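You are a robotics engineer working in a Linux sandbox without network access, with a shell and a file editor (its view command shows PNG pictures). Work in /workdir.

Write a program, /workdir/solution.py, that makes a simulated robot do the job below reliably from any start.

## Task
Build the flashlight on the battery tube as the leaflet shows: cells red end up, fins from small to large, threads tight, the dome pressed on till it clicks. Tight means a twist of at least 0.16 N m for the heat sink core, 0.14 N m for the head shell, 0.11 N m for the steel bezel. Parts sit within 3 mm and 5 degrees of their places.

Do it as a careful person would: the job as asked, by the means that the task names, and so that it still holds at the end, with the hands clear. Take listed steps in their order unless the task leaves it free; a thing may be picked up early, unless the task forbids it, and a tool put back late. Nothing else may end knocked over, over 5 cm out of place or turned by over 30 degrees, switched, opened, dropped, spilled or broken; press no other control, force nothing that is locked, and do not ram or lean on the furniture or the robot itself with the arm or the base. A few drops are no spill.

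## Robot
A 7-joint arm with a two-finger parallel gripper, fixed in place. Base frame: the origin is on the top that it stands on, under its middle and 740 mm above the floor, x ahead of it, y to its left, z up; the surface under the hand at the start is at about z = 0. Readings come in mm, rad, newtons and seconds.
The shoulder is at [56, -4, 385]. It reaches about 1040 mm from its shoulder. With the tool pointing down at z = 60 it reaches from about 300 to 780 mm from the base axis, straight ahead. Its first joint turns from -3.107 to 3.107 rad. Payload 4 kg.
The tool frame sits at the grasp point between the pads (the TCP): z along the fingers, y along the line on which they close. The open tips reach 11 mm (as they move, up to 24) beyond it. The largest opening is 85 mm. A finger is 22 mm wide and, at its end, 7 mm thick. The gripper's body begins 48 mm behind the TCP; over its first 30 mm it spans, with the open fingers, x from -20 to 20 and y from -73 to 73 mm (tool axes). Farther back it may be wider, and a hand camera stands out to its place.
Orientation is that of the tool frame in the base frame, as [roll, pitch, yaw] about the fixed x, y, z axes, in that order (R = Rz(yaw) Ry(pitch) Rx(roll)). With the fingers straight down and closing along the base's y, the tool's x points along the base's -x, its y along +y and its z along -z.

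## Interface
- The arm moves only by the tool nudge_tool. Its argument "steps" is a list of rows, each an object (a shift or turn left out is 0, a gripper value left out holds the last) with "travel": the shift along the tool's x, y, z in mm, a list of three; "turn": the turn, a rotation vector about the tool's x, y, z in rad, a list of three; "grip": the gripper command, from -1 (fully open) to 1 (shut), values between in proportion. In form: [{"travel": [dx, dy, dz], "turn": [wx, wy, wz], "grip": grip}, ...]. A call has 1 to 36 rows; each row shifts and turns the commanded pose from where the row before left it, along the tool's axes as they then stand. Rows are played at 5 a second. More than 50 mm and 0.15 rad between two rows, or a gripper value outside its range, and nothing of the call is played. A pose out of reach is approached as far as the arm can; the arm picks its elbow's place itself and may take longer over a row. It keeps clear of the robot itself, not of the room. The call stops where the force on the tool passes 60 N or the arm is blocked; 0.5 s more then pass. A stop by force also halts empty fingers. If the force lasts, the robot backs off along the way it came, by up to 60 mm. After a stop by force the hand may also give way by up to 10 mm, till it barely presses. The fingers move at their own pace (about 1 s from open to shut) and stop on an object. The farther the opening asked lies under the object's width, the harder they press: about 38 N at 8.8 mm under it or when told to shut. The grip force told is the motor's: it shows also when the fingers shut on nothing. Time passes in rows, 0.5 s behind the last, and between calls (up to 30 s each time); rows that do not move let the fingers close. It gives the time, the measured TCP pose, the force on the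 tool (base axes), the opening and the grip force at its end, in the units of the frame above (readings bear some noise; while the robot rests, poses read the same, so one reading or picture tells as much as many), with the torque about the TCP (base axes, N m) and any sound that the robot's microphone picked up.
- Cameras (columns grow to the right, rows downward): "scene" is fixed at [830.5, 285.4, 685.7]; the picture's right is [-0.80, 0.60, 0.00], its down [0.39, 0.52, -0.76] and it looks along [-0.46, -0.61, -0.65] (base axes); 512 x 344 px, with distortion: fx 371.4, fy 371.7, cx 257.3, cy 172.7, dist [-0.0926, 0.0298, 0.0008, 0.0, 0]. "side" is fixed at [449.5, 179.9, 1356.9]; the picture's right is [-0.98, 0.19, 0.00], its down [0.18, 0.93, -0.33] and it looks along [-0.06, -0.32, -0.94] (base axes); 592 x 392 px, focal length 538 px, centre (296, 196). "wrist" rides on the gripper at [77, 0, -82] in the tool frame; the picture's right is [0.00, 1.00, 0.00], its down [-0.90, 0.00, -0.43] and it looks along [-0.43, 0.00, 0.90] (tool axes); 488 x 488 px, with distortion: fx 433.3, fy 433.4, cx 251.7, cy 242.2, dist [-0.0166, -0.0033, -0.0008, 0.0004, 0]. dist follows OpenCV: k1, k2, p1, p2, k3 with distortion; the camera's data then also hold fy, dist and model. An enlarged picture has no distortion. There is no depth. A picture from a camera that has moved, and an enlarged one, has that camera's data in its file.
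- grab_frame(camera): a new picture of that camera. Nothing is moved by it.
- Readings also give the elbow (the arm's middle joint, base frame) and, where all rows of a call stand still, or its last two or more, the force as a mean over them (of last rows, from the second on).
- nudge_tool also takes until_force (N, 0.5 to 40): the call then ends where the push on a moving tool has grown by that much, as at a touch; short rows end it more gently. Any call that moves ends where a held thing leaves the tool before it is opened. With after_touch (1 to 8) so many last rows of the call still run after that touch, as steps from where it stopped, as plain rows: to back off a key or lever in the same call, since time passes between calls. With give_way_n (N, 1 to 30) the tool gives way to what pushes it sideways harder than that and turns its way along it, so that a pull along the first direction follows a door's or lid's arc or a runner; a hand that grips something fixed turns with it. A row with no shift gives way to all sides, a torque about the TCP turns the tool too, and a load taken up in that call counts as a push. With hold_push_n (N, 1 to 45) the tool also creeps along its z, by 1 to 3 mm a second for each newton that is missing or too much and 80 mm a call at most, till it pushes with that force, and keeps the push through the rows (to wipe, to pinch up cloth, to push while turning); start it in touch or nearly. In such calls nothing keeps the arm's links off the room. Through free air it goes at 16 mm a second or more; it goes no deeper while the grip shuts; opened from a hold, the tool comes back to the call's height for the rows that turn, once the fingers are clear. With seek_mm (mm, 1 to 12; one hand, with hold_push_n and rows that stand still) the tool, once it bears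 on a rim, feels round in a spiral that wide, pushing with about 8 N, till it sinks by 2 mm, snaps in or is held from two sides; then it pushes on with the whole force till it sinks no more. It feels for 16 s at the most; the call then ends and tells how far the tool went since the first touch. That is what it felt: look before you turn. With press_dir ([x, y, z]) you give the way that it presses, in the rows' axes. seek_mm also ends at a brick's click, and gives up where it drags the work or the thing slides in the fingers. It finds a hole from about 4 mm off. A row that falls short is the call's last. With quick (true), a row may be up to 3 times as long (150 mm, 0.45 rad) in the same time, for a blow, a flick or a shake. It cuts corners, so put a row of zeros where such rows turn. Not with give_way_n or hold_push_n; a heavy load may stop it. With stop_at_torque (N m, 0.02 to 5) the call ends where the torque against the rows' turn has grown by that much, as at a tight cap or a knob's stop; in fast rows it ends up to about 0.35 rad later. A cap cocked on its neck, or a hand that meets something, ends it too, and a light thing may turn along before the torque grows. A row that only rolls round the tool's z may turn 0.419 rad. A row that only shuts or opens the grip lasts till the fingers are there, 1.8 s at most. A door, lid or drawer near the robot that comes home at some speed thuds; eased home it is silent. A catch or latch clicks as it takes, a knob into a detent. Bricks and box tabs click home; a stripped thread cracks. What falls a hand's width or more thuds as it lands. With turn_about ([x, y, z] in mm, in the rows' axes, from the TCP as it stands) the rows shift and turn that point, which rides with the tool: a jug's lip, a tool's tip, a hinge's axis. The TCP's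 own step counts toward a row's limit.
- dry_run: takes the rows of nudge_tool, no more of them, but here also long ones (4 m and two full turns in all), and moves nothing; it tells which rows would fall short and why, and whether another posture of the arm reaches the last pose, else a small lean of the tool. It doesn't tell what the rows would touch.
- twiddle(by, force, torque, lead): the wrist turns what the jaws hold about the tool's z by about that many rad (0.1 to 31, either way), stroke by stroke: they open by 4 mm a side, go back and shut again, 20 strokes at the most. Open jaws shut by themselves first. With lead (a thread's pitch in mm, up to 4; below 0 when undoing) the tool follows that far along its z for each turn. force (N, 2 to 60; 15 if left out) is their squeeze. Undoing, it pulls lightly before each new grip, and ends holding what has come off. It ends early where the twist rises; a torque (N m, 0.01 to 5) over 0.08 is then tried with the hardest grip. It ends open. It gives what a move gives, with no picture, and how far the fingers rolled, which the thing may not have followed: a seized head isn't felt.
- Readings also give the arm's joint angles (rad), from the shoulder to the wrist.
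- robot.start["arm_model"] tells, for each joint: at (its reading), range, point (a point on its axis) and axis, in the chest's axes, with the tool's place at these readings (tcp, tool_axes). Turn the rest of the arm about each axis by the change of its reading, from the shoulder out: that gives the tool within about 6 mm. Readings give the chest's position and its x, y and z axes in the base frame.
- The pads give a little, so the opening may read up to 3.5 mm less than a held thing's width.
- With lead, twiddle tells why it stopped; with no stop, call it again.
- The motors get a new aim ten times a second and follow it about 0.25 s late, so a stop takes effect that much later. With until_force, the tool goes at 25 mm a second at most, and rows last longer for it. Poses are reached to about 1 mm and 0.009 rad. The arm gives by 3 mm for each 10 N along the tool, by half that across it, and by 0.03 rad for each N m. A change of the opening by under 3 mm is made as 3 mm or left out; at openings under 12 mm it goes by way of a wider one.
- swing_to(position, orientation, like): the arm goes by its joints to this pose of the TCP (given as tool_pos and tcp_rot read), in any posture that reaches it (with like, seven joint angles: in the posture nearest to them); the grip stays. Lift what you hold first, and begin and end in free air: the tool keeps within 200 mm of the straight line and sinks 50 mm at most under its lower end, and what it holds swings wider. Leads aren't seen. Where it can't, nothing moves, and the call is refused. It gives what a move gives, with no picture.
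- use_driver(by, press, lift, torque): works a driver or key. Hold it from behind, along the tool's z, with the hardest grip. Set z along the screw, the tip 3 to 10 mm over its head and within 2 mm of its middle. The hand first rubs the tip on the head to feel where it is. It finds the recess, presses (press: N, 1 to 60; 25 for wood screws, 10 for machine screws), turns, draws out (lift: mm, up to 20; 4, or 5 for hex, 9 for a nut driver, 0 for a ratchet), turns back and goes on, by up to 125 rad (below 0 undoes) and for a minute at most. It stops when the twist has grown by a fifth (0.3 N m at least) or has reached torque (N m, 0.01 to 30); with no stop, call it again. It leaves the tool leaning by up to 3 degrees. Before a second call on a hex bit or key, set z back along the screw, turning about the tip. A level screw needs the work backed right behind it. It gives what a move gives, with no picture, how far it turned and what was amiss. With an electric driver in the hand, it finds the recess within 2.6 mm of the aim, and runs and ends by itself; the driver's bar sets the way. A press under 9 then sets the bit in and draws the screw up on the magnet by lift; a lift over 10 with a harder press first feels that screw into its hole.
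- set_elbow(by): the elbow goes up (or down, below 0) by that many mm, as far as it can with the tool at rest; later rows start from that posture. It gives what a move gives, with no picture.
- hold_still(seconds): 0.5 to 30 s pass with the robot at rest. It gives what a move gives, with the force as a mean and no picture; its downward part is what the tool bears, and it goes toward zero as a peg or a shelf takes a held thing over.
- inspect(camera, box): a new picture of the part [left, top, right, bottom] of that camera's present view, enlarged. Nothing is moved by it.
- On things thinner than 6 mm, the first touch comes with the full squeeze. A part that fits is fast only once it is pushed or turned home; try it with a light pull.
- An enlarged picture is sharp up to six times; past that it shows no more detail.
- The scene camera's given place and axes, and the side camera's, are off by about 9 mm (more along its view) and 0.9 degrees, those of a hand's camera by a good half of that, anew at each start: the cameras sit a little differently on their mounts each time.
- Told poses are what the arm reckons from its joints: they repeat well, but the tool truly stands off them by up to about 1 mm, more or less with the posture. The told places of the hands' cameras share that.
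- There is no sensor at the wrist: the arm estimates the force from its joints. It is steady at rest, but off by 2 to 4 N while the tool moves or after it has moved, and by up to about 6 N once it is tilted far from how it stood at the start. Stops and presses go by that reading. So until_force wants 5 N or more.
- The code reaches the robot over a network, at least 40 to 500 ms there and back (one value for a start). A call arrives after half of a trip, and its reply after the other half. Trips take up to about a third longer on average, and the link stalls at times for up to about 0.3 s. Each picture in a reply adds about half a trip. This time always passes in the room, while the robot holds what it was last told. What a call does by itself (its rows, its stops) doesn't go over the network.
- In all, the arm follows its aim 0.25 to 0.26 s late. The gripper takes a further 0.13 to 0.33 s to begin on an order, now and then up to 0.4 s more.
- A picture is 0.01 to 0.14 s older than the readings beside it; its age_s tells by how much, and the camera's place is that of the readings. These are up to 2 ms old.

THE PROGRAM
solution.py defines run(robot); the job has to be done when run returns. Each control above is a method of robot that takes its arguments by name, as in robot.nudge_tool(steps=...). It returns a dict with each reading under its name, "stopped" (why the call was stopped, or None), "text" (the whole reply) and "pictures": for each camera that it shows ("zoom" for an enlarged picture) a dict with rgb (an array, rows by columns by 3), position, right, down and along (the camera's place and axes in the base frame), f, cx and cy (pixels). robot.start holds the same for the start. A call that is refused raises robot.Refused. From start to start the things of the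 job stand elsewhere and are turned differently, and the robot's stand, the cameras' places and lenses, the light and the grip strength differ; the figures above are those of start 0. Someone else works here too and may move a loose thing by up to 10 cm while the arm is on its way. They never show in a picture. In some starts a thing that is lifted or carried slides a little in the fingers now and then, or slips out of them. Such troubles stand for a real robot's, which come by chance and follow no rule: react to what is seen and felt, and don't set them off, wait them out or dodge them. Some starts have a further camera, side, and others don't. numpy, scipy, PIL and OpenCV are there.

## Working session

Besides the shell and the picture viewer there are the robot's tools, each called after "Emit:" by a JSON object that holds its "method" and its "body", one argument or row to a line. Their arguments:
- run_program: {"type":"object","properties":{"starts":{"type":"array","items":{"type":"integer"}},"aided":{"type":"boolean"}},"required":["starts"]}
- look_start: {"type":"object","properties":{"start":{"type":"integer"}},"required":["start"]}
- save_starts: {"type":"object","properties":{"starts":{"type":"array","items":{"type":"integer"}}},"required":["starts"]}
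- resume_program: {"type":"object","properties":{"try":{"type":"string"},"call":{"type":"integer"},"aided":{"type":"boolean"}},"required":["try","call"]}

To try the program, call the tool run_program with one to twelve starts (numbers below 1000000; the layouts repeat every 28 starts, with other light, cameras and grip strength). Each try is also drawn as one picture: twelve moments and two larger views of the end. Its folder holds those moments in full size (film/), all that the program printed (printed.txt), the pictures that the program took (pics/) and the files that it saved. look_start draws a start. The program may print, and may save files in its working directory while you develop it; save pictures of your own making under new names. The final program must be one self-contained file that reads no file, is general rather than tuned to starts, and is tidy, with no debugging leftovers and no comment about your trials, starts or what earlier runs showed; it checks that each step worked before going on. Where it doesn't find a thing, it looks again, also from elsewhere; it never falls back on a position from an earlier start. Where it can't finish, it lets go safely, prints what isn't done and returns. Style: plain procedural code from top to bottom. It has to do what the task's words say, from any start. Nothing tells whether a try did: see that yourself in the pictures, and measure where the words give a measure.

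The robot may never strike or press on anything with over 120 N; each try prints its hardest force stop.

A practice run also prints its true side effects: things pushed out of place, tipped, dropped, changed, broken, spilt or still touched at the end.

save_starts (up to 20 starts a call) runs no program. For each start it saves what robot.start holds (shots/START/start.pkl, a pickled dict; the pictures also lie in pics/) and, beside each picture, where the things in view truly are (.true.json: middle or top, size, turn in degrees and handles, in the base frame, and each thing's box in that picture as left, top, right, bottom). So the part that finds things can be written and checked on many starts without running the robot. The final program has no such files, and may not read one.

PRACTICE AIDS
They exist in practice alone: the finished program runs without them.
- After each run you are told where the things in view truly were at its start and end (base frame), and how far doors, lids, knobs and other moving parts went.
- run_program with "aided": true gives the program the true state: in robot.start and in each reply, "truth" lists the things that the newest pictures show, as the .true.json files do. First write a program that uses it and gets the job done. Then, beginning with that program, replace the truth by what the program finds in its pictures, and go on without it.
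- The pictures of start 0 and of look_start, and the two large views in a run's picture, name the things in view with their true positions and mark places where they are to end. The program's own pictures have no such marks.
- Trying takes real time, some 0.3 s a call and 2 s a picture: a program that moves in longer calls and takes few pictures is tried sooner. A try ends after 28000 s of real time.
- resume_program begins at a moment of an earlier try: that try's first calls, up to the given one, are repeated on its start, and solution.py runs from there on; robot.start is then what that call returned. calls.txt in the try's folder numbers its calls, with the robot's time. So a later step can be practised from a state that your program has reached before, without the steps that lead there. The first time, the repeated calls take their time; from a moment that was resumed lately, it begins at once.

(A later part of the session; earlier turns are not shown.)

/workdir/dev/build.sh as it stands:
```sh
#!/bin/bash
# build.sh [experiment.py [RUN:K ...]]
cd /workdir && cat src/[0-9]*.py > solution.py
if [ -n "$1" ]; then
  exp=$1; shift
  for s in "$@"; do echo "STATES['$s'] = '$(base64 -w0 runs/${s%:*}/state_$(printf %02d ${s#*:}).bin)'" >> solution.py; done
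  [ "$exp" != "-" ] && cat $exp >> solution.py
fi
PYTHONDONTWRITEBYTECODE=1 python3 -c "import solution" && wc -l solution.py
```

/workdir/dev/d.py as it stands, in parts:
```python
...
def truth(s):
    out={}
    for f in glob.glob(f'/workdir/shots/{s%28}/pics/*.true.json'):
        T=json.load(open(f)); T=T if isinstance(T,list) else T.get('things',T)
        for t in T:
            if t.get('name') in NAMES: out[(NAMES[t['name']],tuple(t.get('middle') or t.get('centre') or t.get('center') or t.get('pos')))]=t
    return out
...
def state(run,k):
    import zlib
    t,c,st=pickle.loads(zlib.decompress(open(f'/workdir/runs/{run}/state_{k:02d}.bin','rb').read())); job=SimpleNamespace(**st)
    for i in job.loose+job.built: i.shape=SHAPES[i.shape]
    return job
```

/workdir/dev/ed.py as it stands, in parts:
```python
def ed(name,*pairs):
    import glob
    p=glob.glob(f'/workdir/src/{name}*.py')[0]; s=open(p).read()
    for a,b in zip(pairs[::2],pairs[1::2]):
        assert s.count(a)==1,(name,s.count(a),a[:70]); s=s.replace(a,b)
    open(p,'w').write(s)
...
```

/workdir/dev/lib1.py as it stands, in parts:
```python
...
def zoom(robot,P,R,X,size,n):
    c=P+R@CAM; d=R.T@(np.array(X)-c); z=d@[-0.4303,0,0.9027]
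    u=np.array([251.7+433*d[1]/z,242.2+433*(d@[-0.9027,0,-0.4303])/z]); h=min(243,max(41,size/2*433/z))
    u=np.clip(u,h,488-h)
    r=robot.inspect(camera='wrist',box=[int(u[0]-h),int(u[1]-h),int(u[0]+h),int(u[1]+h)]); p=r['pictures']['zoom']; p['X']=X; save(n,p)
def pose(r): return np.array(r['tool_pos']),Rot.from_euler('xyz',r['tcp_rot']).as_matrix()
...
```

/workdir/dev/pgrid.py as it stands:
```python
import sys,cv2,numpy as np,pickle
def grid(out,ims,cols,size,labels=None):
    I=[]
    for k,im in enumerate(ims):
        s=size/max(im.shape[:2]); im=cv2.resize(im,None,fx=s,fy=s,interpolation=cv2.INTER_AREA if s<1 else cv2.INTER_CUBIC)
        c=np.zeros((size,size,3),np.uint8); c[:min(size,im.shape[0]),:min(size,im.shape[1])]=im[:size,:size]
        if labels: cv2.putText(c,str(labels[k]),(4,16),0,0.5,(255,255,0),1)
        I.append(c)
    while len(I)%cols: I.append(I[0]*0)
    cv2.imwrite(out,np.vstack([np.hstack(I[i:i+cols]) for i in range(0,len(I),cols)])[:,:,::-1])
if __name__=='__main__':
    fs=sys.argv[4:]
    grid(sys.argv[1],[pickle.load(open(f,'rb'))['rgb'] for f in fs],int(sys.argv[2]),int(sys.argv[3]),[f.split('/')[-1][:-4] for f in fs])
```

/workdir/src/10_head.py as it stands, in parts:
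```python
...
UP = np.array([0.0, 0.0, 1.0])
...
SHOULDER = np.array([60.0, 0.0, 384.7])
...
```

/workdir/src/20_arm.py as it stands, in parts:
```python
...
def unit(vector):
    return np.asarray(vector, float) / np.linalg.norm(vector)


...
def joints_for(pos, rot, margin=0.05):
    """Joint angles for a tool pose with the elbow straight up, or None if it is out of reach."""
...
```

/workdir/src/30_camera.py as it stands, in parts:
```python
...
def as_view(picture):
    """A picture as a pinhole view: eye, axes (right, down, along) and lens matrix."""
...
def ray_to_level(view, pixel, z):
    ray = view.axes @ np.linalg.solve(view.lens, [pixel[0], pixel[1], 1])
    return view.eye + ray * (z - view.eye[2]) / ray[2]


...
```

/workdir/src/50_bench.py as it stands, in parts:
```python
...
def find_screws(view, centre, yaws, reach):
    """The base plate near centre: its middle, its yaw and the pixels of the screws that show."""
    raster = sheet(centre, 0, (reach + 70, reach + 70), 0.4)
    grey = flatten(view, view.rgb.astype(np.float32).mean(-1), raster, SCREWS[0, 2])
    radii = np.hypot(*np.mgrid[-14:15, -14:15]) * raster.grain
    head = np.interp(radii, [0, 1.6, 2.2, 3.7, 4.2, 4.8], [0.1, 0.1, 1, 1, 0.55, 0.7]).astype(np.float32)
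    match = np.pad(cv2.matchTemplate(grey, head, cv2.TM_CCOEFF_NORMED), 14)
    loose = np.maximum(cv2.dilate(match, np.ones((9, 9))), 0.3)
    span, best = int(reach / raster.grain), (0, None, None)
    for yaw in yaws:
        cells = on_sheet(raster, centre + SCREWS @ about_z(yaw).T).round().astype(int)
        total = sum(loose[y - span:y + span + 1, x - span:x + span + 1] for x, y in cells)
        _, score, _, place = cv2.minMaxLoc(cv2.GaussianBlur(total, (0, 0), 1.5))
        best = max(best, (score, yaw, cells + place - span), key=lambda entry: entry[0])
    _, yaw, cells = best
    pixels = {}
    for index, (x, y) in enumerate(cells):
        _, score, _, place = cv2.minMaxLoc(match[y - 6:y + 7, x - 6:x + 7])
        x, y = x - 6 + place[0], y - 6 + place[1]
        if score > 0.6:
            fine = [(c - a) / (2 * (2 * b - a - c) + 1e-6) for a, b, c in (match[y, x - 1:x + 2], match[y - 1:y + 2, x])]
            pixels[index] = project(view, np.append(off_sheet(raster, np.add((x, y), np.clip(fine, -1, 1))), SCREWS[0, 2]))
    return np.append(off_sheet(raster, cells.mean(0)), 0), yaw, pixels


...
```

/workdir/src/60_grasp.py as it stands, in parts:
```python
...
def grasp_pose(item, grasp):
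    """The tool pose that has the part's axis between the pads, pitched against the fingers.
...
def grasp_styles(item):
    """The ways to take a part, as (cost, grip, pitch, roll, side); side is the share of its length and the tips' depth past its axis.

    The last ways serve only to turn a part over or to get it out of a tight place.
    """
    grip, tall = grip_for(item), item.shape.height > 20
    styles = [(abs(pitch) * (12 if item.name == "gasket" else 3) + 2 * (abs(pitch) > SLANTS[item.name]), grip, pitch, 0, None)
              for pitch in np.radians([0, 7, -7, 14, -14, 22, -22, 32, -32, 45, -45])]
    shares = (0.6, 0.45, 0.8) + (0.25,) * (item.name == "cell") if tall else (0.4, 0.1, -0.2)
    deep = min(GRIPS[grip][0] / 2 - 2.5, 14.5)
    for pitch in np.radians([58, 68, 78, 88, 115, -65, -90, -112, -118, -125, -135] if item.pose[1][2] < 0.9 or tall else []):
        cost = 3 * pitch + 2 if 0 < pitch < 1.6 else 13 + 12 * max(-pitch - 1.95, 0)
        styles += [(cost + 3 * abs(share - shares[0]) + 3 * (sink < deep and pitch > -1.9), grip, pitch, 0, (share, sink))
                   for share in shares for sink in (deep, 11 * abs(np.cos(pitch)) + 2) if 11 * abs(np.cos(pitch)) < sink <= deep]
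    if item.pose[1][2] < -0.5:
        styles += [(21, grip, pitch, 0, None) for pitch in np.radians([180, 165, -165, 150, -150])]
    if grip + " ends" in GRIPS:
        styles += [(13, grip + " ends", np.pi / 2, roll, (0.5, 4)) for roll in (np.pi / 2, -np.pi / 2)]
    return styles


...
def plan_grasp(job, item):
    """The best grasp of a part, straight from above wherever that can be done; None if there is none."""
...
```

```bash
cd /workdir; ls shots | tr '\n' ' '; cat > dev/v.py <<'E'
from d import *
rows=[]
for s in range(28):
    T=truth(s)
    far=sorted([(round(np.linalg.norm(np.array(p)-SHOULDER)),n,[round(x) for x in p]) for (n,p) in T],reverse=True)[:2]
    print(s,far)
job=state('053_start45',12); print(job.tube, job.heading)
for f in sorted(glob.glob('runs/*_start17/state_00.bin'))[-1:]:
    j=state(f.split('/')[1],0); print(f,j.tube,j.heading,[(i.name,i.pose[0].round()) for i in j.loose if i.name=='pill'])
E
dev/py dev/v.py
```

```text
0 1 10 11 12 13 14 15 16 17 18 19 2 20 21 22 23 24 25 26 27 3 4 5 6 7 8 9 0 [(825, 'spacer', [667, -421, 17]), (787, 'spacer', [668, -339, 17])]
1 [(802, 'spacer', [699, -315, 17]), (773, 'spacer', [699, -233, 17])]
2 [(907, 'dimmer', [696, -523, 5]), (846, 'spacer', [699, -415, 17])]
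3 [(817, 'spacer', [757, -215, 17]), (790, 'spacer', [746, -133, 17])]
4 [(823, 'spacer', [699, -365, 17]), (790, 'spacer', [699, -283, 17])]
5 [(855, 'spacer', [739, -366, 17]), (819, 'spacer', [735, -284, 17])]
6 [(817, 'spacer', [662, -412, 17]), (778, 'spacer', [661, -330, 17])]
7 [(784, 'spacer', [649, -365, 17]), (750, 'spacer', [649, -283, 17])]
8 [(802, 'spacer', [699, -315, 17]), (773, 'spacer', [699, -233, 17])]
9 [(863, 'board', [801, -231, 7]), (810, 'spacer', [703, -327, 17])]
10 [(944, 'reflector', [841, 388, 22]), (887, 'gasket', [815, 283, 15])]
11 [(828, 'board', [782, -146, 7]), (802, 'spacer', [699, -315, 17])]
12 [(863, 'gasket', [765, 333, 15]), (833, 'lens', [765, 251, 19])]
13 [(822, 'spacer', [721, -322, 17]), (792, 'spacer', [719, -240, 17])]
14 [(826, 'spacer', [729, -316, 17]), (789, 'spacer', [717, -235, 17])]
15 [(891, 'dimmer', [680, -515, 5]), (809, 'spacer', [649, -415, 17])]
16 [(852, 'board', [808, -156, 7]), (846, 'spacer', [699, -415, 17])]
17 [(1023, 'pill', [868, -502, 7]), (884, 'gasket', [800, -313, 15])]
18 [(784, 'spacer', [597, -438, 17]), (741, 'spacer', [596, -356, 17])]
19 [(893, 'dimmer', [342, 757, 5]), (826, 'spacer', [415, 649, 17])]
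20 [(773, 'spacer', [599, -415, 17]), (733, 'spacer', [599, -333, 17])]
21 [(925, 'dimmer', [824, -357, 5]), (846, 'spacer', [699, -415, 17])]
22 [(784, 'spacer', [649, -365, 17]), (750, 'spacer', [649, -283, 17])]
23 [(893, 'cell', [776, 401, 33]), (820, 'board', [619, 466, 7])]
24 [(881, 'dimmer', [744, -406, 5]), (810, 'spacer', [652, -412, 17])]
25 [(842, 'board', [786, -199, 7]), (802, 'spacer', [699, -315, 17])]
26 [(914, 'dimmer', [809, -362, 5]), (823, 'spacer', [699, -365, 17])]
27 [(894, 'board', [816, -293, 7]), (846, 'spacer', [699, -415, 17])]
[ 581.   -196.71    0.  ] 2.3586531195473674
runs/033_start17/state_00.bin [ 582.62 -195.39    0.  ] 2.3555075939729737 [('pill', array([ 870., -502.,    0.]))]
```

```bash
cd /workdir; dev/py - <<'E'
import cv2, numpy as np
a=cv2.imread('runs/053_start45/pics/000_scene.png'); b=cv2.imread('shots/17/pics/000_scene.png')
cv2.imwrite('dev/a.png',np.hstack([cv2.resize(x,(768,516)) for x in (a,b)]))
E
```

```text
(no output)
```

View /workdir/dev/a.png

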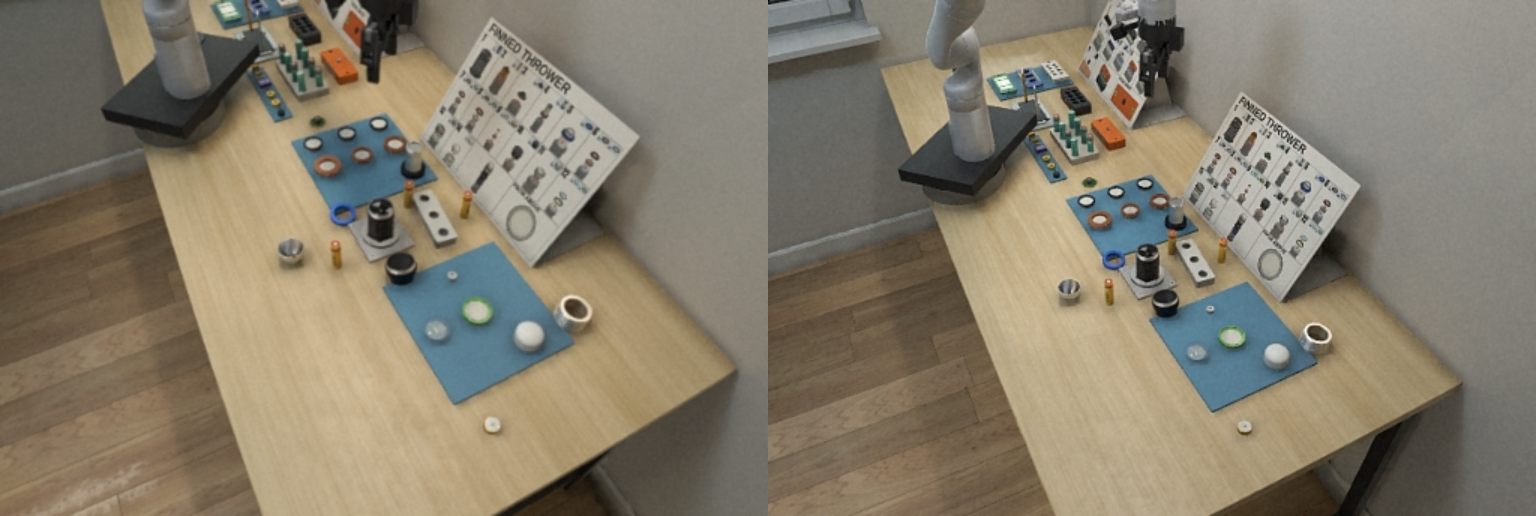

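```bash
cd /workdir; tail -3 runs/033_start17/trace.txt | cut -c1-200; grep -n "pill" runs/033_start17/trace.txt | cut -c1-200 | head; cat dev/ed.py; cat > dev/e1.py <<'E'
from ed import *
ed('50','[0, 1.6, 2.2, 3.7, 4.2, 4.8], [0.1, 0.1, 1, 1, 0.55, 0.7]','[0, 1.3, 2.5, 3.3, 4.1, 5.1], [0, 0, 1, 1, 0.42, 0.88]')
ed('60','np.radians([0, 7, -7, 14, -14, 22, -22, 32, -32, 45, -45])','np.radians([0, 7, -7, 14, -14, 22, -22, 32, -32, 45, -45, 52, 58, 64])')
E
dev/py dev/e1.py; dev/build.sh -; cat > dev/v2.py <<'E'
from d import *
job=state('053_start45',12)
it=[i for i in job.loose if i.name=='pill'][0]
for dx in (0,5,10,15):
    it.pose=(np.array([867.,-503,0])+dx*unit([807,-503,0]),UP)
    g=plan_grasp(job,it); print(g)
    if g:
        pos,rot=grasp_pose(it,g); print(pos,rot[:,2],rot[:,0],joints_for(pos,rot),joints_for(pos+60*UP,rot))
E
dev/py dev/v2.py
```

```text
[322 644s] grasp spacer (([454.97, 32.58, 10.14]), ([-0.1 , 0.18, 0.98])) [ 0.55 3.4 0. 62. ] None
[326 652s] closed 42.8 44 [ 0.45 -0.01 0.31]
[326 652s] FAILED , line 1450, in fit_part fetch(job, name, missing_near) ~~~~~^^^^^^^^^^^^^^^^^^^^^^^^^ File "solution.py", line 1344, in fetch if not pick_up(job, item): ~~~~~~~^^^^^^^^^^^ File "sol
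def ed(name,*pairs):
    import glob
    p=glob.glob(f'/workdir/src/{name}*.py')[0]; s=open(p).read()
    for a,b in zip(pairs[::2],pairs[1::2]):
        assert s.count(a)==1,(name,s.count(a),a[:70]); s=s.replace(a,b)
    open(p,'w').write(s)
def fn(name,func,text):
    import glob,re
    p=glob.glob(f'/workdir/src/{name}*.py')[0]; s=open(p).read()
    a=s.index(f'def {func}('); m=re.search(r'\n\n\n(def |# |[A-Z])',s[a:]); b=a+m.start() if m else len(s.rstrip('\n'))
    s=s[:a]+text.strip('\n')+s[b:] if text.strip() else s[:a-3]+s[b:]
    open(p,'w').write(s)
1941 solution.py
namespace(grip='pill', yaw=np.float64(3.141592653589793), pitch=np.float64(0.9075712110370514), roll=0, side=None, opening=44, trouble=np.float64(0.0), cost=np.float64(5.517987620145959))
[ 854.54 -495.77   27.79] [ 0.68 -0.4  -0.62] [ 0.53 -0.31  0.79] [-0.57  1.59  0.    0.5  -0.24  0.14  0.27] [-0.57  1.46  0.    0.62 -0.22  0.16  0.24]
namespace(grip='pill', yaw=np.float64(3.141592653589793), pitch=np.float64(0.9075712110370514), roll=0, side=None, opening=44, trouble=np.float64(0.0), cost=np.float64(5.513124345887913))
[ 858.78 -498.41   27.79] [ 0.68 -0.4  -0.62] [ 0.53 -0.31  0.79] [-0.57  1.62  0.    0.45 -0.19  0.18  0.22] [-0.57  1.48  0.    0.57 -0.18  0.19  0.21]
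namespace(grip='pill', yaw=np.float64(3.141592653589793), pitch=np.float64(0.9075712110370514), roll=0, side=None, opening=44, trouble=np.float64(0.0), cost=np.float64(5.509451302003613))
[ 863.03 -501.06   27.79] [ 0.68 -0.4  -0.62] [ 0.53 -0.31  0.79] [-0.57  1.64  0.    0.38 -0.16  0.22  0.18] [-0.57  1.5   0.    0.52 -0.16  0.22  0.18]
namespace(grip='pill', yaw=np.float64(3.141592653589793), pitch=np.float64(0.9075712110370514), roll=0, side=None, opening=44, trouble=np.float64(0.0), cost=np.float64(5.507199452810234))
[ 867.27 -503.7    27.79] [ 0.68 -0.4  -0.62] [ 0.53 -0.31  0.79] [-0.57  1.67  0.    0.3  -0.13  0.26  0.15] [-0.57  1.52  0.    0.46 -0.14  0.25  0.16]
```

```bash
cd /workdir; dev/py dev/v.py >/dev/null; cat > dev/v3.py <<'E'
from d import *
from PIL import Image
def load(f):
    j=json.load(open(f.replace('.png','.json'))); j['rgb']=np.array(Image.open(f).convert('RGB')); return as_view(j)
runs={}
for d in sorted(glob.glob('runs/0[2-9]*_start*')):
    fs=sorted(glob.glob(d+'/pics/*zoom.png'))
    if fs and int(fs[0].split('/')[-1][:3])<12: runs[int(d.split('start')[1])]=fs
for s,fs in sorted(runs.items()):
    v=load(fs[0]); c=ray_to_level(v,(244,244),0)
    print(len(find_screws(v,c,np.arange(-1.57,1.57,0.03),80)[2]),end=' ')
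E
dev/py dev/v3.py
```

```text
4 4 4 4 4 4 4 4 4 4 4 4 4 4 4 4 4 4 4 4 4 4 4 4 4 4 4 4 4 4 4 4 4 4 4 4 4 4 3 4 4 4 4 4 4 4 4 4 4 4 4 4 4 4 4 4 4 
```

Emit:
{"method": "run_program", "body": {
  "starts": [45,33,41,43,47,51,73,66,82,77,83,58]
}}

```text
start 45: the program ran to its end; ended at 1303 s after 658 calls; force stops 0; side effects: none; picture: runs/054_start45/film.png
truly, at the start (base frame, mm): yellow cell middle [608.0, -99.0, 33.0], turned 164.0 degrees; yellow cell middle [725.0, -89.0, 33.0], turned -7.0 degrees; yellow cell middle [528.0, -290.0, 33.0], turned -72.0 degrees; driver board middle [325.0, 91.0, 7.0], turned -122.0 degrees; dimmer ring middle [494.0, -173.0, 9.0], turned 166.0 degrees; spacer ring middle [355.0, 0.0, 17.0], turned -45.0 degrees; small copper fin middle [472.0, -1.0, 18.0], turned -45.0 degrees; spacer ring middle [413.0, 58.0, 17.0], turned -45.0 degrees; medium copper fin middle [530.0, 57.0, 18.0], turned -45.0 degrees; spacer ring middle [471.0, 116.0, 17.0], turned -45.0 degrees; large copper fin middle [414.0, -59.0, 18.0], turned -45.0 degrees; led pill middle [868.0, -502.0, 7.0], turned -10.0 degrees; centring ring middle [740.0, -254.0, 17.0], turned -44.0 degrees; reflector middle [442.0, -302.0, 16.0], turned -76.0 degrees; glow gasket middle [800.0, -313.0, 15.0], turned -44.0 degrees; domed lens middle [742.0, -372.0, 19.0], turned -44.0 degrees
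truly, at the end (base frame, mm): yellow cell middle [571.0, -199.0, 49.0], turned 154.0 degrees; yellow cell middle [591.0, -205.0, 49.0], turned -14.0 degrees; yellow cell middle [585.0, -185.0, 49.0], turned -55.0 degrees; driver board middle [583.0, -196.0, 88.0], turned -167.0 degrees; dimmer ring middle [582.0, -196.0, 95.0], turned 160.0 degrees; spacer ring middle [582.0, -196.0, 128.0], turned -61.0 degrees; small copper fin middle [582.0, -196.0, 109.0], turned -60.0 degrees; spacer ring middle [582.0, -196.0, 115.0], turned -67.0 degrees; medium copper fin middle [582.0, -196.0, 122.0], turned -66.0 degrees; spacer ring middle [582.0, -196.0, 102.0], turned -74.0 degrees; large copper fin middle [582.0, -196.0, 135.0], turned -52.0 degrees; led pill middle [582.0, -196.0, 150.0], turned 136.0 degrees; centring ring middle [582.0, -196.0, 157.0], turned -50.0 degrees; reflector middle [582.0, -196.0, 170.0], turned -54.0 degrees; glow gasket middle [582.0, -196.0, 187.0], turned 114.0 degrees; domed lens middle [582.0, -196.0, 193.0], turned -42.0 degrees
[658 1302s] DONE

start 33: the program ran to its end; ended at 1205 s after 596 calls; force stops 0; side effects: none; picture: runs/054_start33/film.png
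truly, at the start (base frame, mm): yellow cell middle [448.0, -314.0, 38.0], turned -169.0 degrees; yellow cell middle [411.0, -404.0, 33.0], turned -180.0 degrees; yellow cell middle [357.0, -410.0, 33.0], turned 61.0 degrees; driver board middle [514.0, -243.0, 11.0], turned -176.0 degrees; dimmer ring middle [582.0, -84.0, 5.0], turned -41.0 degrees; spacer ring middle [731.0, -202.0, 17.0], turned -177.0 degrees; small copper fin middle [651.0, -288.0, 18.0], turned -177.0 degrees; spacer ring middle [735.0, -284.0, 17.0], turned -177.0 degrees; medium copper fin middle [655.0, -370.0, 18.0], turned -177.0 degrees; spacer ring middle [739.0, -366.0, 17.0], turned -177.0 degrees; large copper fin middle [647.0, -206.0, 18.0], turned -177.0 degrees; led pill middle [413.0, -125.0, 7.0], turned -144.0 degrees; reflector middle [246.0, -364.0, 22.0], turned -62.0 degrees; glow gasket middle [185.0, -283.0, 15.0], turned -180.0 degrees; domed lens middle [185.0, -201.0, 19.0], turned -180.0 degrees; heat sink core middle [570.0, -332.0, 29.0], turned 171.0 degrees
truly, at the end (base frame, mm): yellow cell middle [406.0, -212.0, 49.0], turned -177.0 degrees; yellow cell middle [406.0, -233.0, 49.0], turned -167.0 degrees; yellow cell middle [389.0, -223.0, 49.0], turned 84.0 degrees; driver board middle [401.0, -223.0, 88.0], turned 147.0 degrees; dimmer ring middle [401.0, -223.0, 95.0], turned -68.0 degrees; spacer ring middle [400.0, -223.0, 115.0], turned 166.0 degrees; small copper fin middle [401.0, -223.0, 109.0], turned 175.0 degrees; spacer ring middle [401.0, -223.0, 102.0], turned 171.0 degrees; medium copper fin middle [400.0, -223.0, 122.0], turned -179.0 degrees; spacer ring middle [400.0, -223.0, 128.0], turned 177.0 degrees; large copper fin middle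 [401.0, -223.0, 135.0], turned 169.0 degrees; led pill middle [401.0, -223.0, 150.0], turned 111.0 degrees; reflector middle [400.0, -223.0, 170.0], turned -19.0 degrees; glow gasket middle [401.0, -223.0, 187.0], turned 17.0 degrees; domed lens middle [400.0, -223.0, 193.0], turned -148.0 degrees; heat sink core middle [400.0, -223.0, 112.0], turned 58.0 degrees
[596 1205s] DONE

start 41: the program ran to its end; ended at 1568 s after 703 calls; force stops 0; side effects: none; picture: runs/054_start41/film.png
truly, at the start (base frame, mm): yellow cell middle [448.0, -298.0, 38.0], turned -180.0 degrees; yellow cell middle [466.0, -335.0, 33.0], turned 178.0 degrees; yellow cell middle [352.0, -298.0, 38.0], turned -100.0 degrees; driver board middle [536.0, -52.0, 7.0], turned -167.0 degrees; dimmer ring middle [531.0, -219.0, 11.0], turned -147.0 degrees; spacer ring middle [716.0, -158.0, 17.0], turned -178.0 degrees; small copper fin middle [635.0, -243.0, 18.0], turned -178.0 degrees; spacer ring middle [719.0, -240.0, 17.0], turned -178.0 degrees; medium copper fin middle [638.0, -325.0, 18.0], turned -178.0 degrees; spacer ring middle [721.0, -322.0, 17.0], turned -178.0 degrees; large copper fin middle [632.0, -161.0, 18.0], turned -178.0 degrees; led pill middle [339.0, -181.0, 12.0], turned -78.0 degrees; reflector middle [-18.0, -192.0, 16.0], turned -178.0 degrees; glow gasket middle [185.0, -233.0, 15.0], turned -180.0 degrees; domed lens middle [185.0, -151.0, 19.0], turned -180.0 degrees; heat sink core middle [432.0, -16.0, 23.0], turned 97.0 degrees
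truly, at the end (base frame, mm): yellow cell middle [406.0, -162.0, 49.0], turned -164.0 degrees; yellow cell middle [388.0, -173.0, 49.0], turned -175.0 degrees; yellow cell middle [406.0, -183.0, 49.0], turned -141.0 degrees; driver board middle [400.0, -173.0, 88.0], turned 169.0 degrees; dimmer ring middle [400.0, -173.0, 95.0], turned -156.0 degrees; spacer ring middle [400.0, -173.0, 115.0], turned 164.0 degrees; small copper fin middle [400.0, -173.0, 109.0], turned 171.0 degrees; spacer ring middle [400.0, -173.0, 128.0], turned 168.0 degrees; medium copper fin middle [400.0, -173.0, 122.0], turned 178.0 degrees; spacer ring middle [401.0, -173.0, 102.0], turned 173.0 degrees; large copper fin middle [400.0, -173.0, 135.0], turned -150.0 degrees; led pill middle [400.0, -173.0, 150.0], turned -179.0 degrees; reflector middle [400.0, -173.0, 170.0], turned -133.0 degrees; glow gasket middle [400.0, -173.0, 187.0], turned 17.0 degrees; domed lens middle [400.0, -172.0, 193.0], turned -154.0 degrees; heat sink core middle [400.0, -173.0, 112.0], turned -83.0 degrees
[703 1568s] DONE

start 43: the program ran to its end; ended at 1276 s after 590 calls; force stops 0; side effects: none; picture: runs/054_start43/film.png
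truly, at the start (base frame, mm): yellow cell middle [395.0, -430.0, 38.0], turned 167.0 degrees; yellow cell middle [409.0, -363.0, 33.0], turned -28.0 degrees; yellow cell middle [301.0, -409.0, 38.0], turned -113.0 degrees; driver board middle [460.0, -137.0, 7.0], turned 127.0 degrees; dimmer ring middle [680.0, -516.0, 5.0], turned -131.0 degrees; spacer ring middle [649.0, -251.0, 17.0], turned -180.0 degrees; small copper fin middle [565.0, -333.0, 18.0], turned -180.0 degrees; spacer ring middle [649.0, -333.0, 17.0], turned -180.0 degrees; medium copper fin middle [565.0, -415.0, 18.0], turned -180.0 degrees; spacer ring middle [649.0, -415.0, 17.0], turned -180.0 degrees; large copper fin middle [565.0, -251.0, 18.0], turned -180.0 degrees; led pill middle [379.0, -159.0, 7.0], turned 3.0 degrees; reflector middle [175.0, -342.0, 22.0], turned 5.0 degrees; glow gasket middle [109.0, -269.0, 15.0], turned -169.0 degrees; domed lens middle [94.0, -188.0, 19.0], turned -169.0 degrees; heat sink core middle [483.0, -303.0, 29.0], turned 57.0 degrees
truly, at the end (base frame, mm): yellow cell middle [356.0, -282.0, 49.0], turned 163.0 degrees; yellow cell middle [338.0, -274.0, 49.0], turned -34.0 degrees; yellow cell middle [355.0, -262.0, 49.0], turned -169.0 degrees; driver board middle [350.0, -273.0, 88.0], turned 101.0 degrees; dimmer ring middle [350.0, -274.0, 95.0], turned -129.0 degrees; spacer ring middle [350.0, -273.0, 115.0], turned 148.0 degrees; small copper fin middle [350.0, -273.0, 109.0], turned 153.0 degrees; spacer ring middle [350.0, -274.0, 102.0], turned 153.0 degrees; medium copper fin middle [350.0, -273.0, 122.0], turned 166.0 degrees; spacer ring middle [350.0, -273.0, 128.0], turned 163.0 degrees; large copper fin middle [350.0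, -273.0, 135.0], turned 154.0 degrees; led pill middle [350.0, -273.0, 150.0], turned -24.0 degrees; reflector middle [350.0, -273.0, 170.0], turned 36.0 degrees; glow gasket middle [350.0, -273.0, 187.0], turned -72.0 degrees; domed lens middle [350.0, -273.0, 193.0], turned -133.0 degrees; heat sink core middle [350.0, -273.0, 112.0], turned -63.0 degrees
[590 1275s] DONE

start 47: the program ran to its end; ended at 1480 s after 713 calls; force stops 2, the hardest at 101 N; side effects: none; picture: runs/054_start47/film.png
truly, at the start (base frame, mm): yellow cell middle [384.0, 396.0, 38.0], turned -84.0 degrees; yellow cell middle [462.0, 334.0, 33.0], turned -172.0 degrees; yellow cell middle [469.0, 289.0, 33.0], turned 171.0 degrees; driver board middle [230.0, 431.0, 11.0], turned 65.0 degrees; dimmer ring middle [342.0, 757.0, 5.0], turned -150.0 degrees; spacer ring middle [251.0, 649.0, 17.0], turned -90.0 degrees; small copper fin middle [333.0, 565.0, 18.0], turned -90.0 degrees; spacer ring middle [333.0, 649.0, 17.0], turned -90.0 degrees; medium copper fin middle [415.0, 565.0, 18.0], turned -90.0 degrees; spacer ring middle [415.0, 649.0, 17.0], turned -90.0 degrees; large copper fin middle [251.0, 565.0, 18.0], turned -90.0 degrees; led pill middle [323.0, 283.0, 7.0], turned 96.0 degrees; centring ring middle [333.0, 219.0, 17.0], turned -90.0 degrees; reflector middle [223.0, -54.0, 16.0], turned -152.0 degrees; glow gasket middle [333.0, 135.0, 15.0], turned -90.0 degrees; domed lens middle [251.0, 135.0, 19.0], turned -90.0 degrees
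truly, at the end (base frame, mm): yellow cell middle [283.0, 356.0, 49.0], turned -89.0 degrees; yellow cell middle [273.0, 339.0, 49.0], turned -160.0 degrees; yellow cell middle [263.0, 355.0, 49.0], turned -170.0 degrees; driver board middle [273.0, 350.0, 88.0], turned 59.0 degrees; dimmer ring middle [274.0, 350.0, 95.0], turned -141.0 degrees; spacer ring middle [273.0, 351.0, 115.0], turned -101.0 degrees; small copper fin middle [273.0, 350.0, 109.0], turned -80.0 degrees; spacer ring middle [273.0, 350.0, 128.0], turned -93.0 degrees; medium copper fin middle [273.0, 351.0, 122.0], turned -84.0 degrees; spacer ring middle [273.0, 350.0, 102.0], turned -83.0 degrees; large copper fin middle [273.0, 351.0, 135.0], turned -96.0 degrees; led pill middle [273.0, 350.0, 150.0], turned 112.0 degrees; reflector middle [273.0, 351.0, 170.0], turned -72.0 degrees; glow gasket middle [273.0, 350.0, 187.0], turned 37.0 degrees; domed lens middle [273.0, 351.0, 193.0], turned -75.0 degrees; heat sink core middle [273.0, 350.0, 112.0], turned 164.0 degrees
[713 1480s] DONE

start 51: the program ran to its end; ended at 1168 s after 561 calls; force stops 0; side effects: none; picture: runs/054_start51/film.png
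truly, at the start (base frame, mm): yellow cell middle [776.0, 401.0, 33.0], turned -70.0 degrees; yellow cell middle [511.0, 57.0, 38.0], turned -90.0 degrees; yellow cell middle [225.0, 205.0, 33.0], turned -50.0 degrees; driver board middle [619.0, 466.0, 7.0], turned 55.0 degrees; dimmer ring middle [438.0, 373.0, 5.0], turned -4.0 degrees; spacer ring middle [636.0, 352.0, 17.0], turned -135.0 degrees; small copper fin middle [635.0, 235.0, 18.0], turned -135.0 degrees; spacer ring middle [694.0, 294.0, 17.0], turned -135.0 degrees; medium copper fin middle [693.0, 177.0, 18.0], turned -135.0 degrees; spacer ring middle [752.0, 236.0, 17.0], turned -135.0 degrees; large copper fin middle [577.0, 293.0, 18.0], turned -135.0 degrees; led pill middle [432.0, -216.0, 7.0], turned 100.0 degrees; reflector middle [421.0, -81.0, 22.0], turned 108.0 degrees; glow gasket middle [331.0, -69.0, 15.0], turned -135.0 degrees; domed lens middle [273.0, -11.0, 19.0], turned -135.0 degrees; heat sink core middle [594.0, 175.0, 29.0], turned -45.0 degrees
truly, at the end (base frame, mm): yellow cell middle [433.0, 117.0, 49.0], turned -80.0 degrees; yellow cell middle [438.0, 137.0, 49.0], turned -73.0 degrees; driver board middle [441.0, 125.0, 88.0], turned 34.0 degrees; dimmer ring middle [441.0, 125.0, 95.0], turned -29.0 degrees; spacer ring middle [441.0, 126.0, 115.0], turned -149.0 degrees; small copper fin middle [441.0, 125.0, 109.0], turned -140.0 degrees; spacer ring middle [441.0, 125.0, 128.0], turned -144.0 degrees; medium copper fin middle [441.0, 125.0, 122.0], turned -134.0 degrees; spacer ring middle [441.0, 125.0, 102.0], turned -138.0 degrees; large copper fin middle [441.0, 125.0, 135.0], turned -146.0 degrees; led pill middle [440.0, 126.0, 150.0], turned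 154.0 degrees; reflector middle [441.0, 125.0, 170.0], turned 132.0 degrees; glow gasket middle [441.0, 125.0, 187.0], turned -38.0 degrees; domed lens middle [441.0, 125.0, 193.0], turned -112.0 degrees; heat sink core middle [441.0, 125.0, 112.0], turned -174.0 degrees; head shell middle [441.0, 125.0, 159.0], turned -32.0 degrees
[561 1168s] DONE

start 73: the program ran to its end; ended at 1581 s after 801 calls; force stops 0; side effects: none; picture: runs/054_start73/film.png
truly, at the start (base frame, mm): yellow cell middle [608.0, -99.0, 33.0], turned 164.0 degrees; yellow cell middle [725.0, -89.0, 33.0], turned -7.0 degrees; yellow cell middle [529.0, -290.0, 33.0], turned -72.0 degrees; driver board middle [325.0, 91.0, 7.0], turned -122.0 degrees; dimmer ring middle [494.0, -173.0, 9.0], turned 166.0 degrees; spacer ring middle [355.0, 0.0, 17.0], turned -45.0 degrees; small copper fin middle [472.0, -1.0, 18.0], turned -45.0 degrees; spacer ring middle [413.0, 58.0, 17.0], turned -45.0 degrees; medium copper fin middle [530.0, 57.0, 18.0], turned -45.0 degrees; spacer ring middle [471.0, 116.0, 17.0], turned -45.0 degrees; large copper fin middle [414.0, -59.0, 18.0], turned -45.0 degrees; led pill middle [868.0, -502.0, 7.0], turned -10.0 degrees; centring ring middle [740.0, -254.0, 17.0], turned -44.0 degrees; reflector middle [442.0, -302.0, 16.0], turned -76.0 degrees; glow gasket middle [800.0, -313.0, 15.0], turned -44.0 degrees; domed lens middle [742.0, -371.0, 19.0], turned -44.0 degrees
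truly, at the end (base frame, mm): yellow cell middle [571.0, -200.0, 49.0], turned 152.0 degrees; yellow cell middle [590.0, -204.0, 49.0], turned -22.0 degrees; yellow cell middle [585.0, -185.0, 49.0], turned -56.0 degrees; driver board middle [582.0, -196.0, 88.0], turned -167.0 degrees; dimmer ring middle [582.0, -196.0, 95.0], turned 180.0 degrees; spacer ring middle [582.0, -195.0, 102.0], turned -62.0 degrees; small copper fin middle [582.0, -196.0, 109.0], turned -62.0 degrees; spacer ring middle [582.0, -196.0, 115.0], turned -84.0 degrees; medium copper fin middle [582.0, -196.0, 122.0], turned -67.0 degrees; spacer ring middle [582.0, -196.0, 128.0], turned -75.0 degrees; large copper fin middle [582.0, -196.0, 135.0], turned -54.0 degrees; led pill middle [582.0, -196.0, 150.0], turned 135.0 degrees; reflector middle [582.0, -196.0, 170.0], turned -57.0 degrees; glow gasket middle [582.0, -196.0, 187.0], turned 14.0 degrees; domed lens middle [582.0, -196.0, 193.0], turned -37.0 degrees; heat sink core middle [582.0, -196.0, 112.0], turned -59.0 degrees
[801 1581s] DONE

start 66: the program ran to its end; ended at 1008 s after 544 calls; force stops 0; side effects: none; picture: runs/054_start66/film.png
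truly, at the start (base frame, mm): yellow cell middle [549.0, 350.0, 38.0], turned -6.0 degrees; yellow cell middle [597.0, 345.0, 38.0], turned 34.0 degrees; yellow cell middle [645.0, 401.0, 33.0], turned -20.0 degrees; driver board middle [476.0, 276.0, 13.0], turned 71.0 degrees; dimmer ring middle [488.0, 91.0, 5.0], turned -80.0 degrees; spacer ring middle [297.0, 212.0, 17.0], turned 5.0 degrees; small copper fin middle [373.0, 301.0, 18.0], turned 5.0 degrees; spacer ring middle [289.0, 293.0, 17.0], turned 5.0 degrees; medium copper fin middle [365.0, 383.0, 18.0], turned 5.0 degrees; spacer ring middle [281.0, 375.0, 17.0], turned 5.0 degrees; large copper fin middle [380.0, 220.0, 18.0], turned 5.0 degrees; led pill middle [735.0, 67.0, 7.0], turned -142.0 degrees; centring ring middle [731.0, 283.0, 17.0], turned 0.0 degrees; reflector middle [841.0, 388.0, 22.0], turned 88.0 degrees; glow gasket middle [815.0, 283.0, 15.0], turned 0.0 degrees; domed lens middle [815.0, 201.0, 19.0], turned 0.0 degrees
truly, at the end (base frame, mm): yellow cell middle [611.0, 223.0, 49.0], turned -24.0 degrees; yellow cell middle [594.0, 232.0, 49.0], turned 34.0 degrees; yellow cell middle [595.0, 213.0, 49.0], turned -41.0 degrees; driver board middle [601.0, 223.0, 88.0], turned 57.0 degrees; dimmer ring middle [600.0, 223.0, 95.0], turned -78.0 degrees; spacer ring middle [600.0, 223.0, 115.0], turned -15.0 degrees; small copper fin middle [601.0, 223.0, 109.0], turned -18.0 degrees; spacer ring middle [600.0, 223.0, 103.0], turned -30.0 degrees; medium copper fin middle [601.0, 223.0, 122.0], turned -26.0 degrees; spacer ring middle [601.0, 223.0, 128.0], turned -31.0 degrees; large copper fin middle [601.0, 223.0, 135.0], turned -9.0 degrees; led pill middle [600.0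, 223.0, 150.0], turned -125.0 degrees; centring ring middle [730.0, 290.0, 14.0], turned 12.0 degrees; reflector middle [841.0, 388.0, 22.0], turned 88.0 degrees; glow gasket middle [815.0, 283.0, 15.0], turned 0.0 degrees; domed lens middle [815.0, 201.0, 19.0], turned 0.0 degrees
[544 1007s] FAILED RuntimeError: the centring ring was not found

start 82: the program ran to its end; ended at 1249 s after 607 calls; force stops 0; side effects: none; picture: runs/054_start82/film.png
truly, at the start (base frame, mm): yellow cell middle [455.0, -404.0, 33.0], turned -100.0 degrees; yellow cell middle [372.0, -402.0, 33.0], turned 55.0 degrees; yellow cell middle [352.0, -348.0, 38.0], turned -100.0 degrees; driver board middle [704.0, -112.0, 7.0], turned 100.0 degrees; dimmer ring middle [809.0, -362.0, 5.0], turned -44.0 degrees; spacer ring middle [699.0, -201.0, 17.0], turned -180.0 degrees; small copper fin middle [615.0, -283.0, 18.0], turned -180.0 degrees; spacer ring middle [699.0, -283.0, 17.0], turned -180.0 degrees; medium copper fin middle [615.0, -365.0, 18.0], turned -180.0 degrees; spacer ring middle [699.0, -365.0, 17.0], turned -180.0 degrees; large copper fin middle [615.0, -201.0, 18.0], turned -180.0 degrees; led pill middle [-21.0, -352.0, 7.0], turned 79.0 degrees; centring ring middle [263.0, -272.0, 17.0], turned 178.0 degrees; reflector middle [49.0, -411.0, 16.0], turned -141.0 degrees; glow gasket middle [179.0, -270.0, 15.0], turned 178.0 degrees; domed lens middle [182.0, -188.0, 19.0], turned 178.0 degrees
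truly, at the end (base frame, mm): yellow cell middle [389.0, -223.0, 49.0], turned -84.0 degrees; yellow cell middle [406.0, -233.0, 49.0], turned 71.0 degrees; yellow cell middle [406.0, -212.0, 49.0], turned -105.0 degrees; driver board middle [400.0, -223.0, 88.0], turned 80.0 degrees; dimmer ring middle [400.0, -223.0, 95.0], turned -45.0 degrees; spacer ring middle [400.0, -223.0, 128.0], turned 165.0 degrees; small copper fin middle [400.0, -223.0, 109.0], turned 174.0 degrees; spacer ring middle [400.0, -223.0, 102.0], turned 170.0 degrees; medium copper fin middle [400.0, -223.0, 122.0], turned 179.0 degrees; spacer ring middle [400.0, -223.0, 115.0], turned 180.0 degrees; large copper fin middle [400.0, -223.0, 135.0], turned 167.0 degrees; led pill middle [401.0, -223.0, 150.0], turned 158.0 degrees; centring ring middle [400.0, -223.0, 157.0], turned -155.0 degrees; reflector middle [400.0, -223.0, 170.0], turned -122.0 degrees; glow gasket middle [400.0, -223.0, 187.0], turned 48.0 degrees; domed lens middle [400.0, -223.0, 193.0], turned 144.0 degrees
[607 1249s] DONE

start 77: the program ran to its end; ended at 1249 s after 622 calls; force stops 1, the hardest at 60 N; side effects: none; picture: runs/054_start77/film.png
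truly, at the start (base frame, mm): yellow cell middle [447.0, -402.0, 38.0], turned 175.0 degrees; yellow cell middle [399.0, -398.0, 38.0], turned -145.0 degrees; yellow cell middle [410.0, -457.0, 33.0], turned -77.0 degrees; driver board middle [469.0, -280.0, 11.0], turned 35.0 degrees; dimmer ring middle [824.0, -357.0, 5.0], turned 164.0 degrees; spacer ring middle [699.0, -251.0, 17.0], turned -180.0 degrees; small copper fin middle [615.0, -333.0, 18.0], turned -180.0 degrees; spacer ring middle [699.0, -333.0, 17.0], turned -180.0 degrees; medium copper fin middle [615.0, -415.0, 18.0], turned -180.0 degrees; spacer ring middle [699.0, -415.0, 17.0], turned -180.0 degrees; large copper fin middle [615.0, -251.0, 18.0], turned -180.0 degrees; led pill middle [538.0, -89.0, 7.0], turned 172.0 degrees; centring ring middle [269.0, -333.0, 17.0], turned -180.0 degrees; reflector middle [285.0, -235.0, 22.0], turned -79.0 degrees; glow gasket middle [185.0, -333.0, 15.0], turned -180.0 degrees; domed lens middle [185.0, -251.0, 19.0], turned -180.0 degrees
truly, at the end (base frame, mm): yellow cell middle [407.0, -263.0, 49.0], turned 175.0 degrees; yellow cell middle [389.0, -273.0, 49.0], turned -153.0 degrees; yellow cell middle [406.0, -284.0, 49.0], turned -64.0 degrees; driver board middle [400.0, -273.0, 88.0], turned 20.0 degrees; dimmer ring middle [400.0, -273.0, 95.0], turned 168.0 degrees; spacer ring middle [400.0, -273.0, 115.0], turned 151.0 degrees; small copper fin middle [401.0, -272.0, 109.0], turned 174.0 degrees; spacer ring middle [400.0, -273.0, 102.0], turned 173.0 degrees; medium copper fin middle [400.0, -273.0, 122.0], turned -179.0 degrees; spacer ring middle [400.0, -273.0, 128.0], turned 177.0 degrees; large copper fin middle [401.0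, -273.0, 135.0], turned 154.0 degrees; centring ring middle [400.0, -274.0, 157.0], turned -164.0 degrees; reflector middle [400.0, -273.0, 170.0], turned -32.0 degrees; glow gasket middle [400.0, -273.0, 187.0], turned -105.0 degrees; domed lens middle [400.0, -274.0, 193.0], turned -158.0 degrees; heat sink core middle [400.0, -273.0, 112.0], turned -172.0 degrees
[622 1249s] DONE

start 83: the program ran to its end; ended at 1306 s after 658 calls; force stops 0; side effects: none; picture: runs/054_start83/film.png
truly, at the start (base frame, mm): yellow cell middle [447.0, -452.0, 38.0], turned 175.0 degrees; yellow cell middle [399.0, -448.0, 38.0], turned -145.0 degrees; yellow cell middle [351.0, -443.0, 38.0], turned -105.0 degrees; driver board middle [815.0, -294.0, 7.0], turned -21.0 degrees; dimmer ring middle [687.0, -84.0, 5.0], turned -9.0 degrees; spacer ring middle [699.0, -251.0, 17.0], turned 180.0 degrees; small copper fin middle [615.0, -333.0, 18.0], turned -180.0 degrees; spacer ring middle [699.0, -333.0, 17.0], turned 180.0 degrees; medium copper fin middle [615.0, -415.0, 18.0], turned -180.0 degrees; spacer ring middle [699.0, -415.0, 17.0], turned 180.0 degrees; large copper fin middle [615.0, -251.0, 18.0], turned -180.0 degrees; led pill middle [423.0, -133.0, 7.0], turned -155.0 degrees; centring ring middle [269.0, -333.0, 17.0], turned -180.0 degrees; reflector middle [93.0, -492.0, 16.0], turned -65.0 degrees; glow gasket middle [185.0, -333.0, 15.0], turned -180.0 degrees; domed lens middle [185.0, -251.0, 19.0], turned -180.0 degrees
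truly, at the end (base frame, mm): yellow cell middle [389.0, -273.0, 49.0], turned -169.0 degrees; yellow cell middle [406.0, -283.0, 49.0], turned -131.0 degrees; yellow cell middle [406.0, -263.0, 49.0], turned -86.0 degrees; driver board middle [400.0, -273.0, 88.0], turned -52.0 degrees; dimmer ring middle [400.0, -273.0, 95.0], turned -70.0 degrees; spacer ring middle [400.0, -273.0, 102.0], turned 152.0 degrees; small copper fin middle [400.0, -273.0, 109.0], turned 177.0 degrees; spacer ring middle [400.0, -273.0, 115.0], turned 159.0 degrees; medium copper fin middle [400.0, -273.0, 122.0], turned -172.0 degrees; spacer ring middle [400.0, -273.0, 128.0], turned 165.0 degrees; large copper fin middle [400.0, -273.0, 135.0], turned 172.0 degrees; led pill middle [400.0, -273.0, 150.0], turned -167.0 degrees; reflector middle [400.0, -273.0, 170.0], turned -15.0 degrees; glow gasket middle [399.0, -273.0, 187.0], turned -102.0 degrees; domed lens middle [399.0, -272.0, 193.0], turned -156.0 degrees; heat sink core middle [400.0, -273.0, 112.0], turned -6.0 degrees
[658 1306s] DONE

start 58: the program ran to its end; ended at 1145 s after 555 calls; force stops 0; side effects: none; picture: runs/054_start58/film.png
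truly, at the start (base frame, mm): yellow cell middle [458.0, -356.0, 33.0], turned -146.0 degrees; yellow cell middle [454.0, -445.0, 33.0], turned -61.0 degrees; yellow cell middle [323.0, -467.0, 33.0], turned 72.0 degrees; driver board middle [688.0, -71.0, 7.0], turned -179.0 degrees; dimmer ring middle [696.0, -523.0, 5.0], turned -129.0 degrees; spacer ring middle [699.0, -251.0, 17.0], turned -180.0 degrees; small copper fin middle [615.0, -333.0, 18.0], turned -180.0 degrees; spacer ring middle [699.0, -333.0, 17.0], turned -180.0 degrees; medium copper fin middle [615.0, -415.0, 18.0], turned -180.0 degrees; spacer ring middle [699.0, -415.0, 17.0], turned -180.0 degrees; large copper fin middle [615.0, -251.0, 18.0], turned -180.0 degrees; led pill middle [354.0, -168.0, 7.0], turned -54.0 degrees; centring ring middle [246.0, -297.0, 17.0], turned 167.0 degrees; reflector middle [166.0, -352.0, 22.0], turned -173.0 degrees; glow gasket middle [164.0, -278.0, 15.0], turned 167.0 degrees; domed lens middle [183.0, -199.0, 19.0], turned 167.0 degrees
truly, at the end (base frame, mm): yellow cell middle [406.0, -283.0, 49.0], turned -150.0 degrees; yellow cell middle [405.0, -263.0, 49.0], turned -36.0 degrees; yellow cell middle [388.0, -273.0, 49.0], turned 82.0 degrees; driver board middle [400.0, -272.0, 88.0], turned 146.0 degrees; dimmer ring middle [400.0, -273.0, 95.0], turned -64.0 degrees; spacer ring middle [401.0, -273.0, 115.0], turned 151.0 degrees; small copper fin middle [400.0, -273.0, 109.0], turned 178.0 degrees; spacer ring middle [400.0, -273.0, 102.0], turned 159.0 degrees; medium copper fin middle [401.0, -273.0, 122.0], turned -176.0 degrees; spacer ring middle [400.0, -273.0, 128.0], turned 166.0 degrees; large copper fin middle [400.0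, -273.0, 135.0], turned 172.0 degrees; led pill middle [400.0, -273.0, 150.0], turned -73.0 degrees; centring ring middle [400.0, -274.0, 157.0], turned -180.0 degrees; reflector middle [400.0, -273.0, 170.0], turned -134.0 degrees; glow gasket middle [400.0, -273.0, 187.0], turned -139.0 degrees; domed lens middle [400.0, -273.0, 193.0], turned -177.0 degrees
[555 1145s] DONE
```

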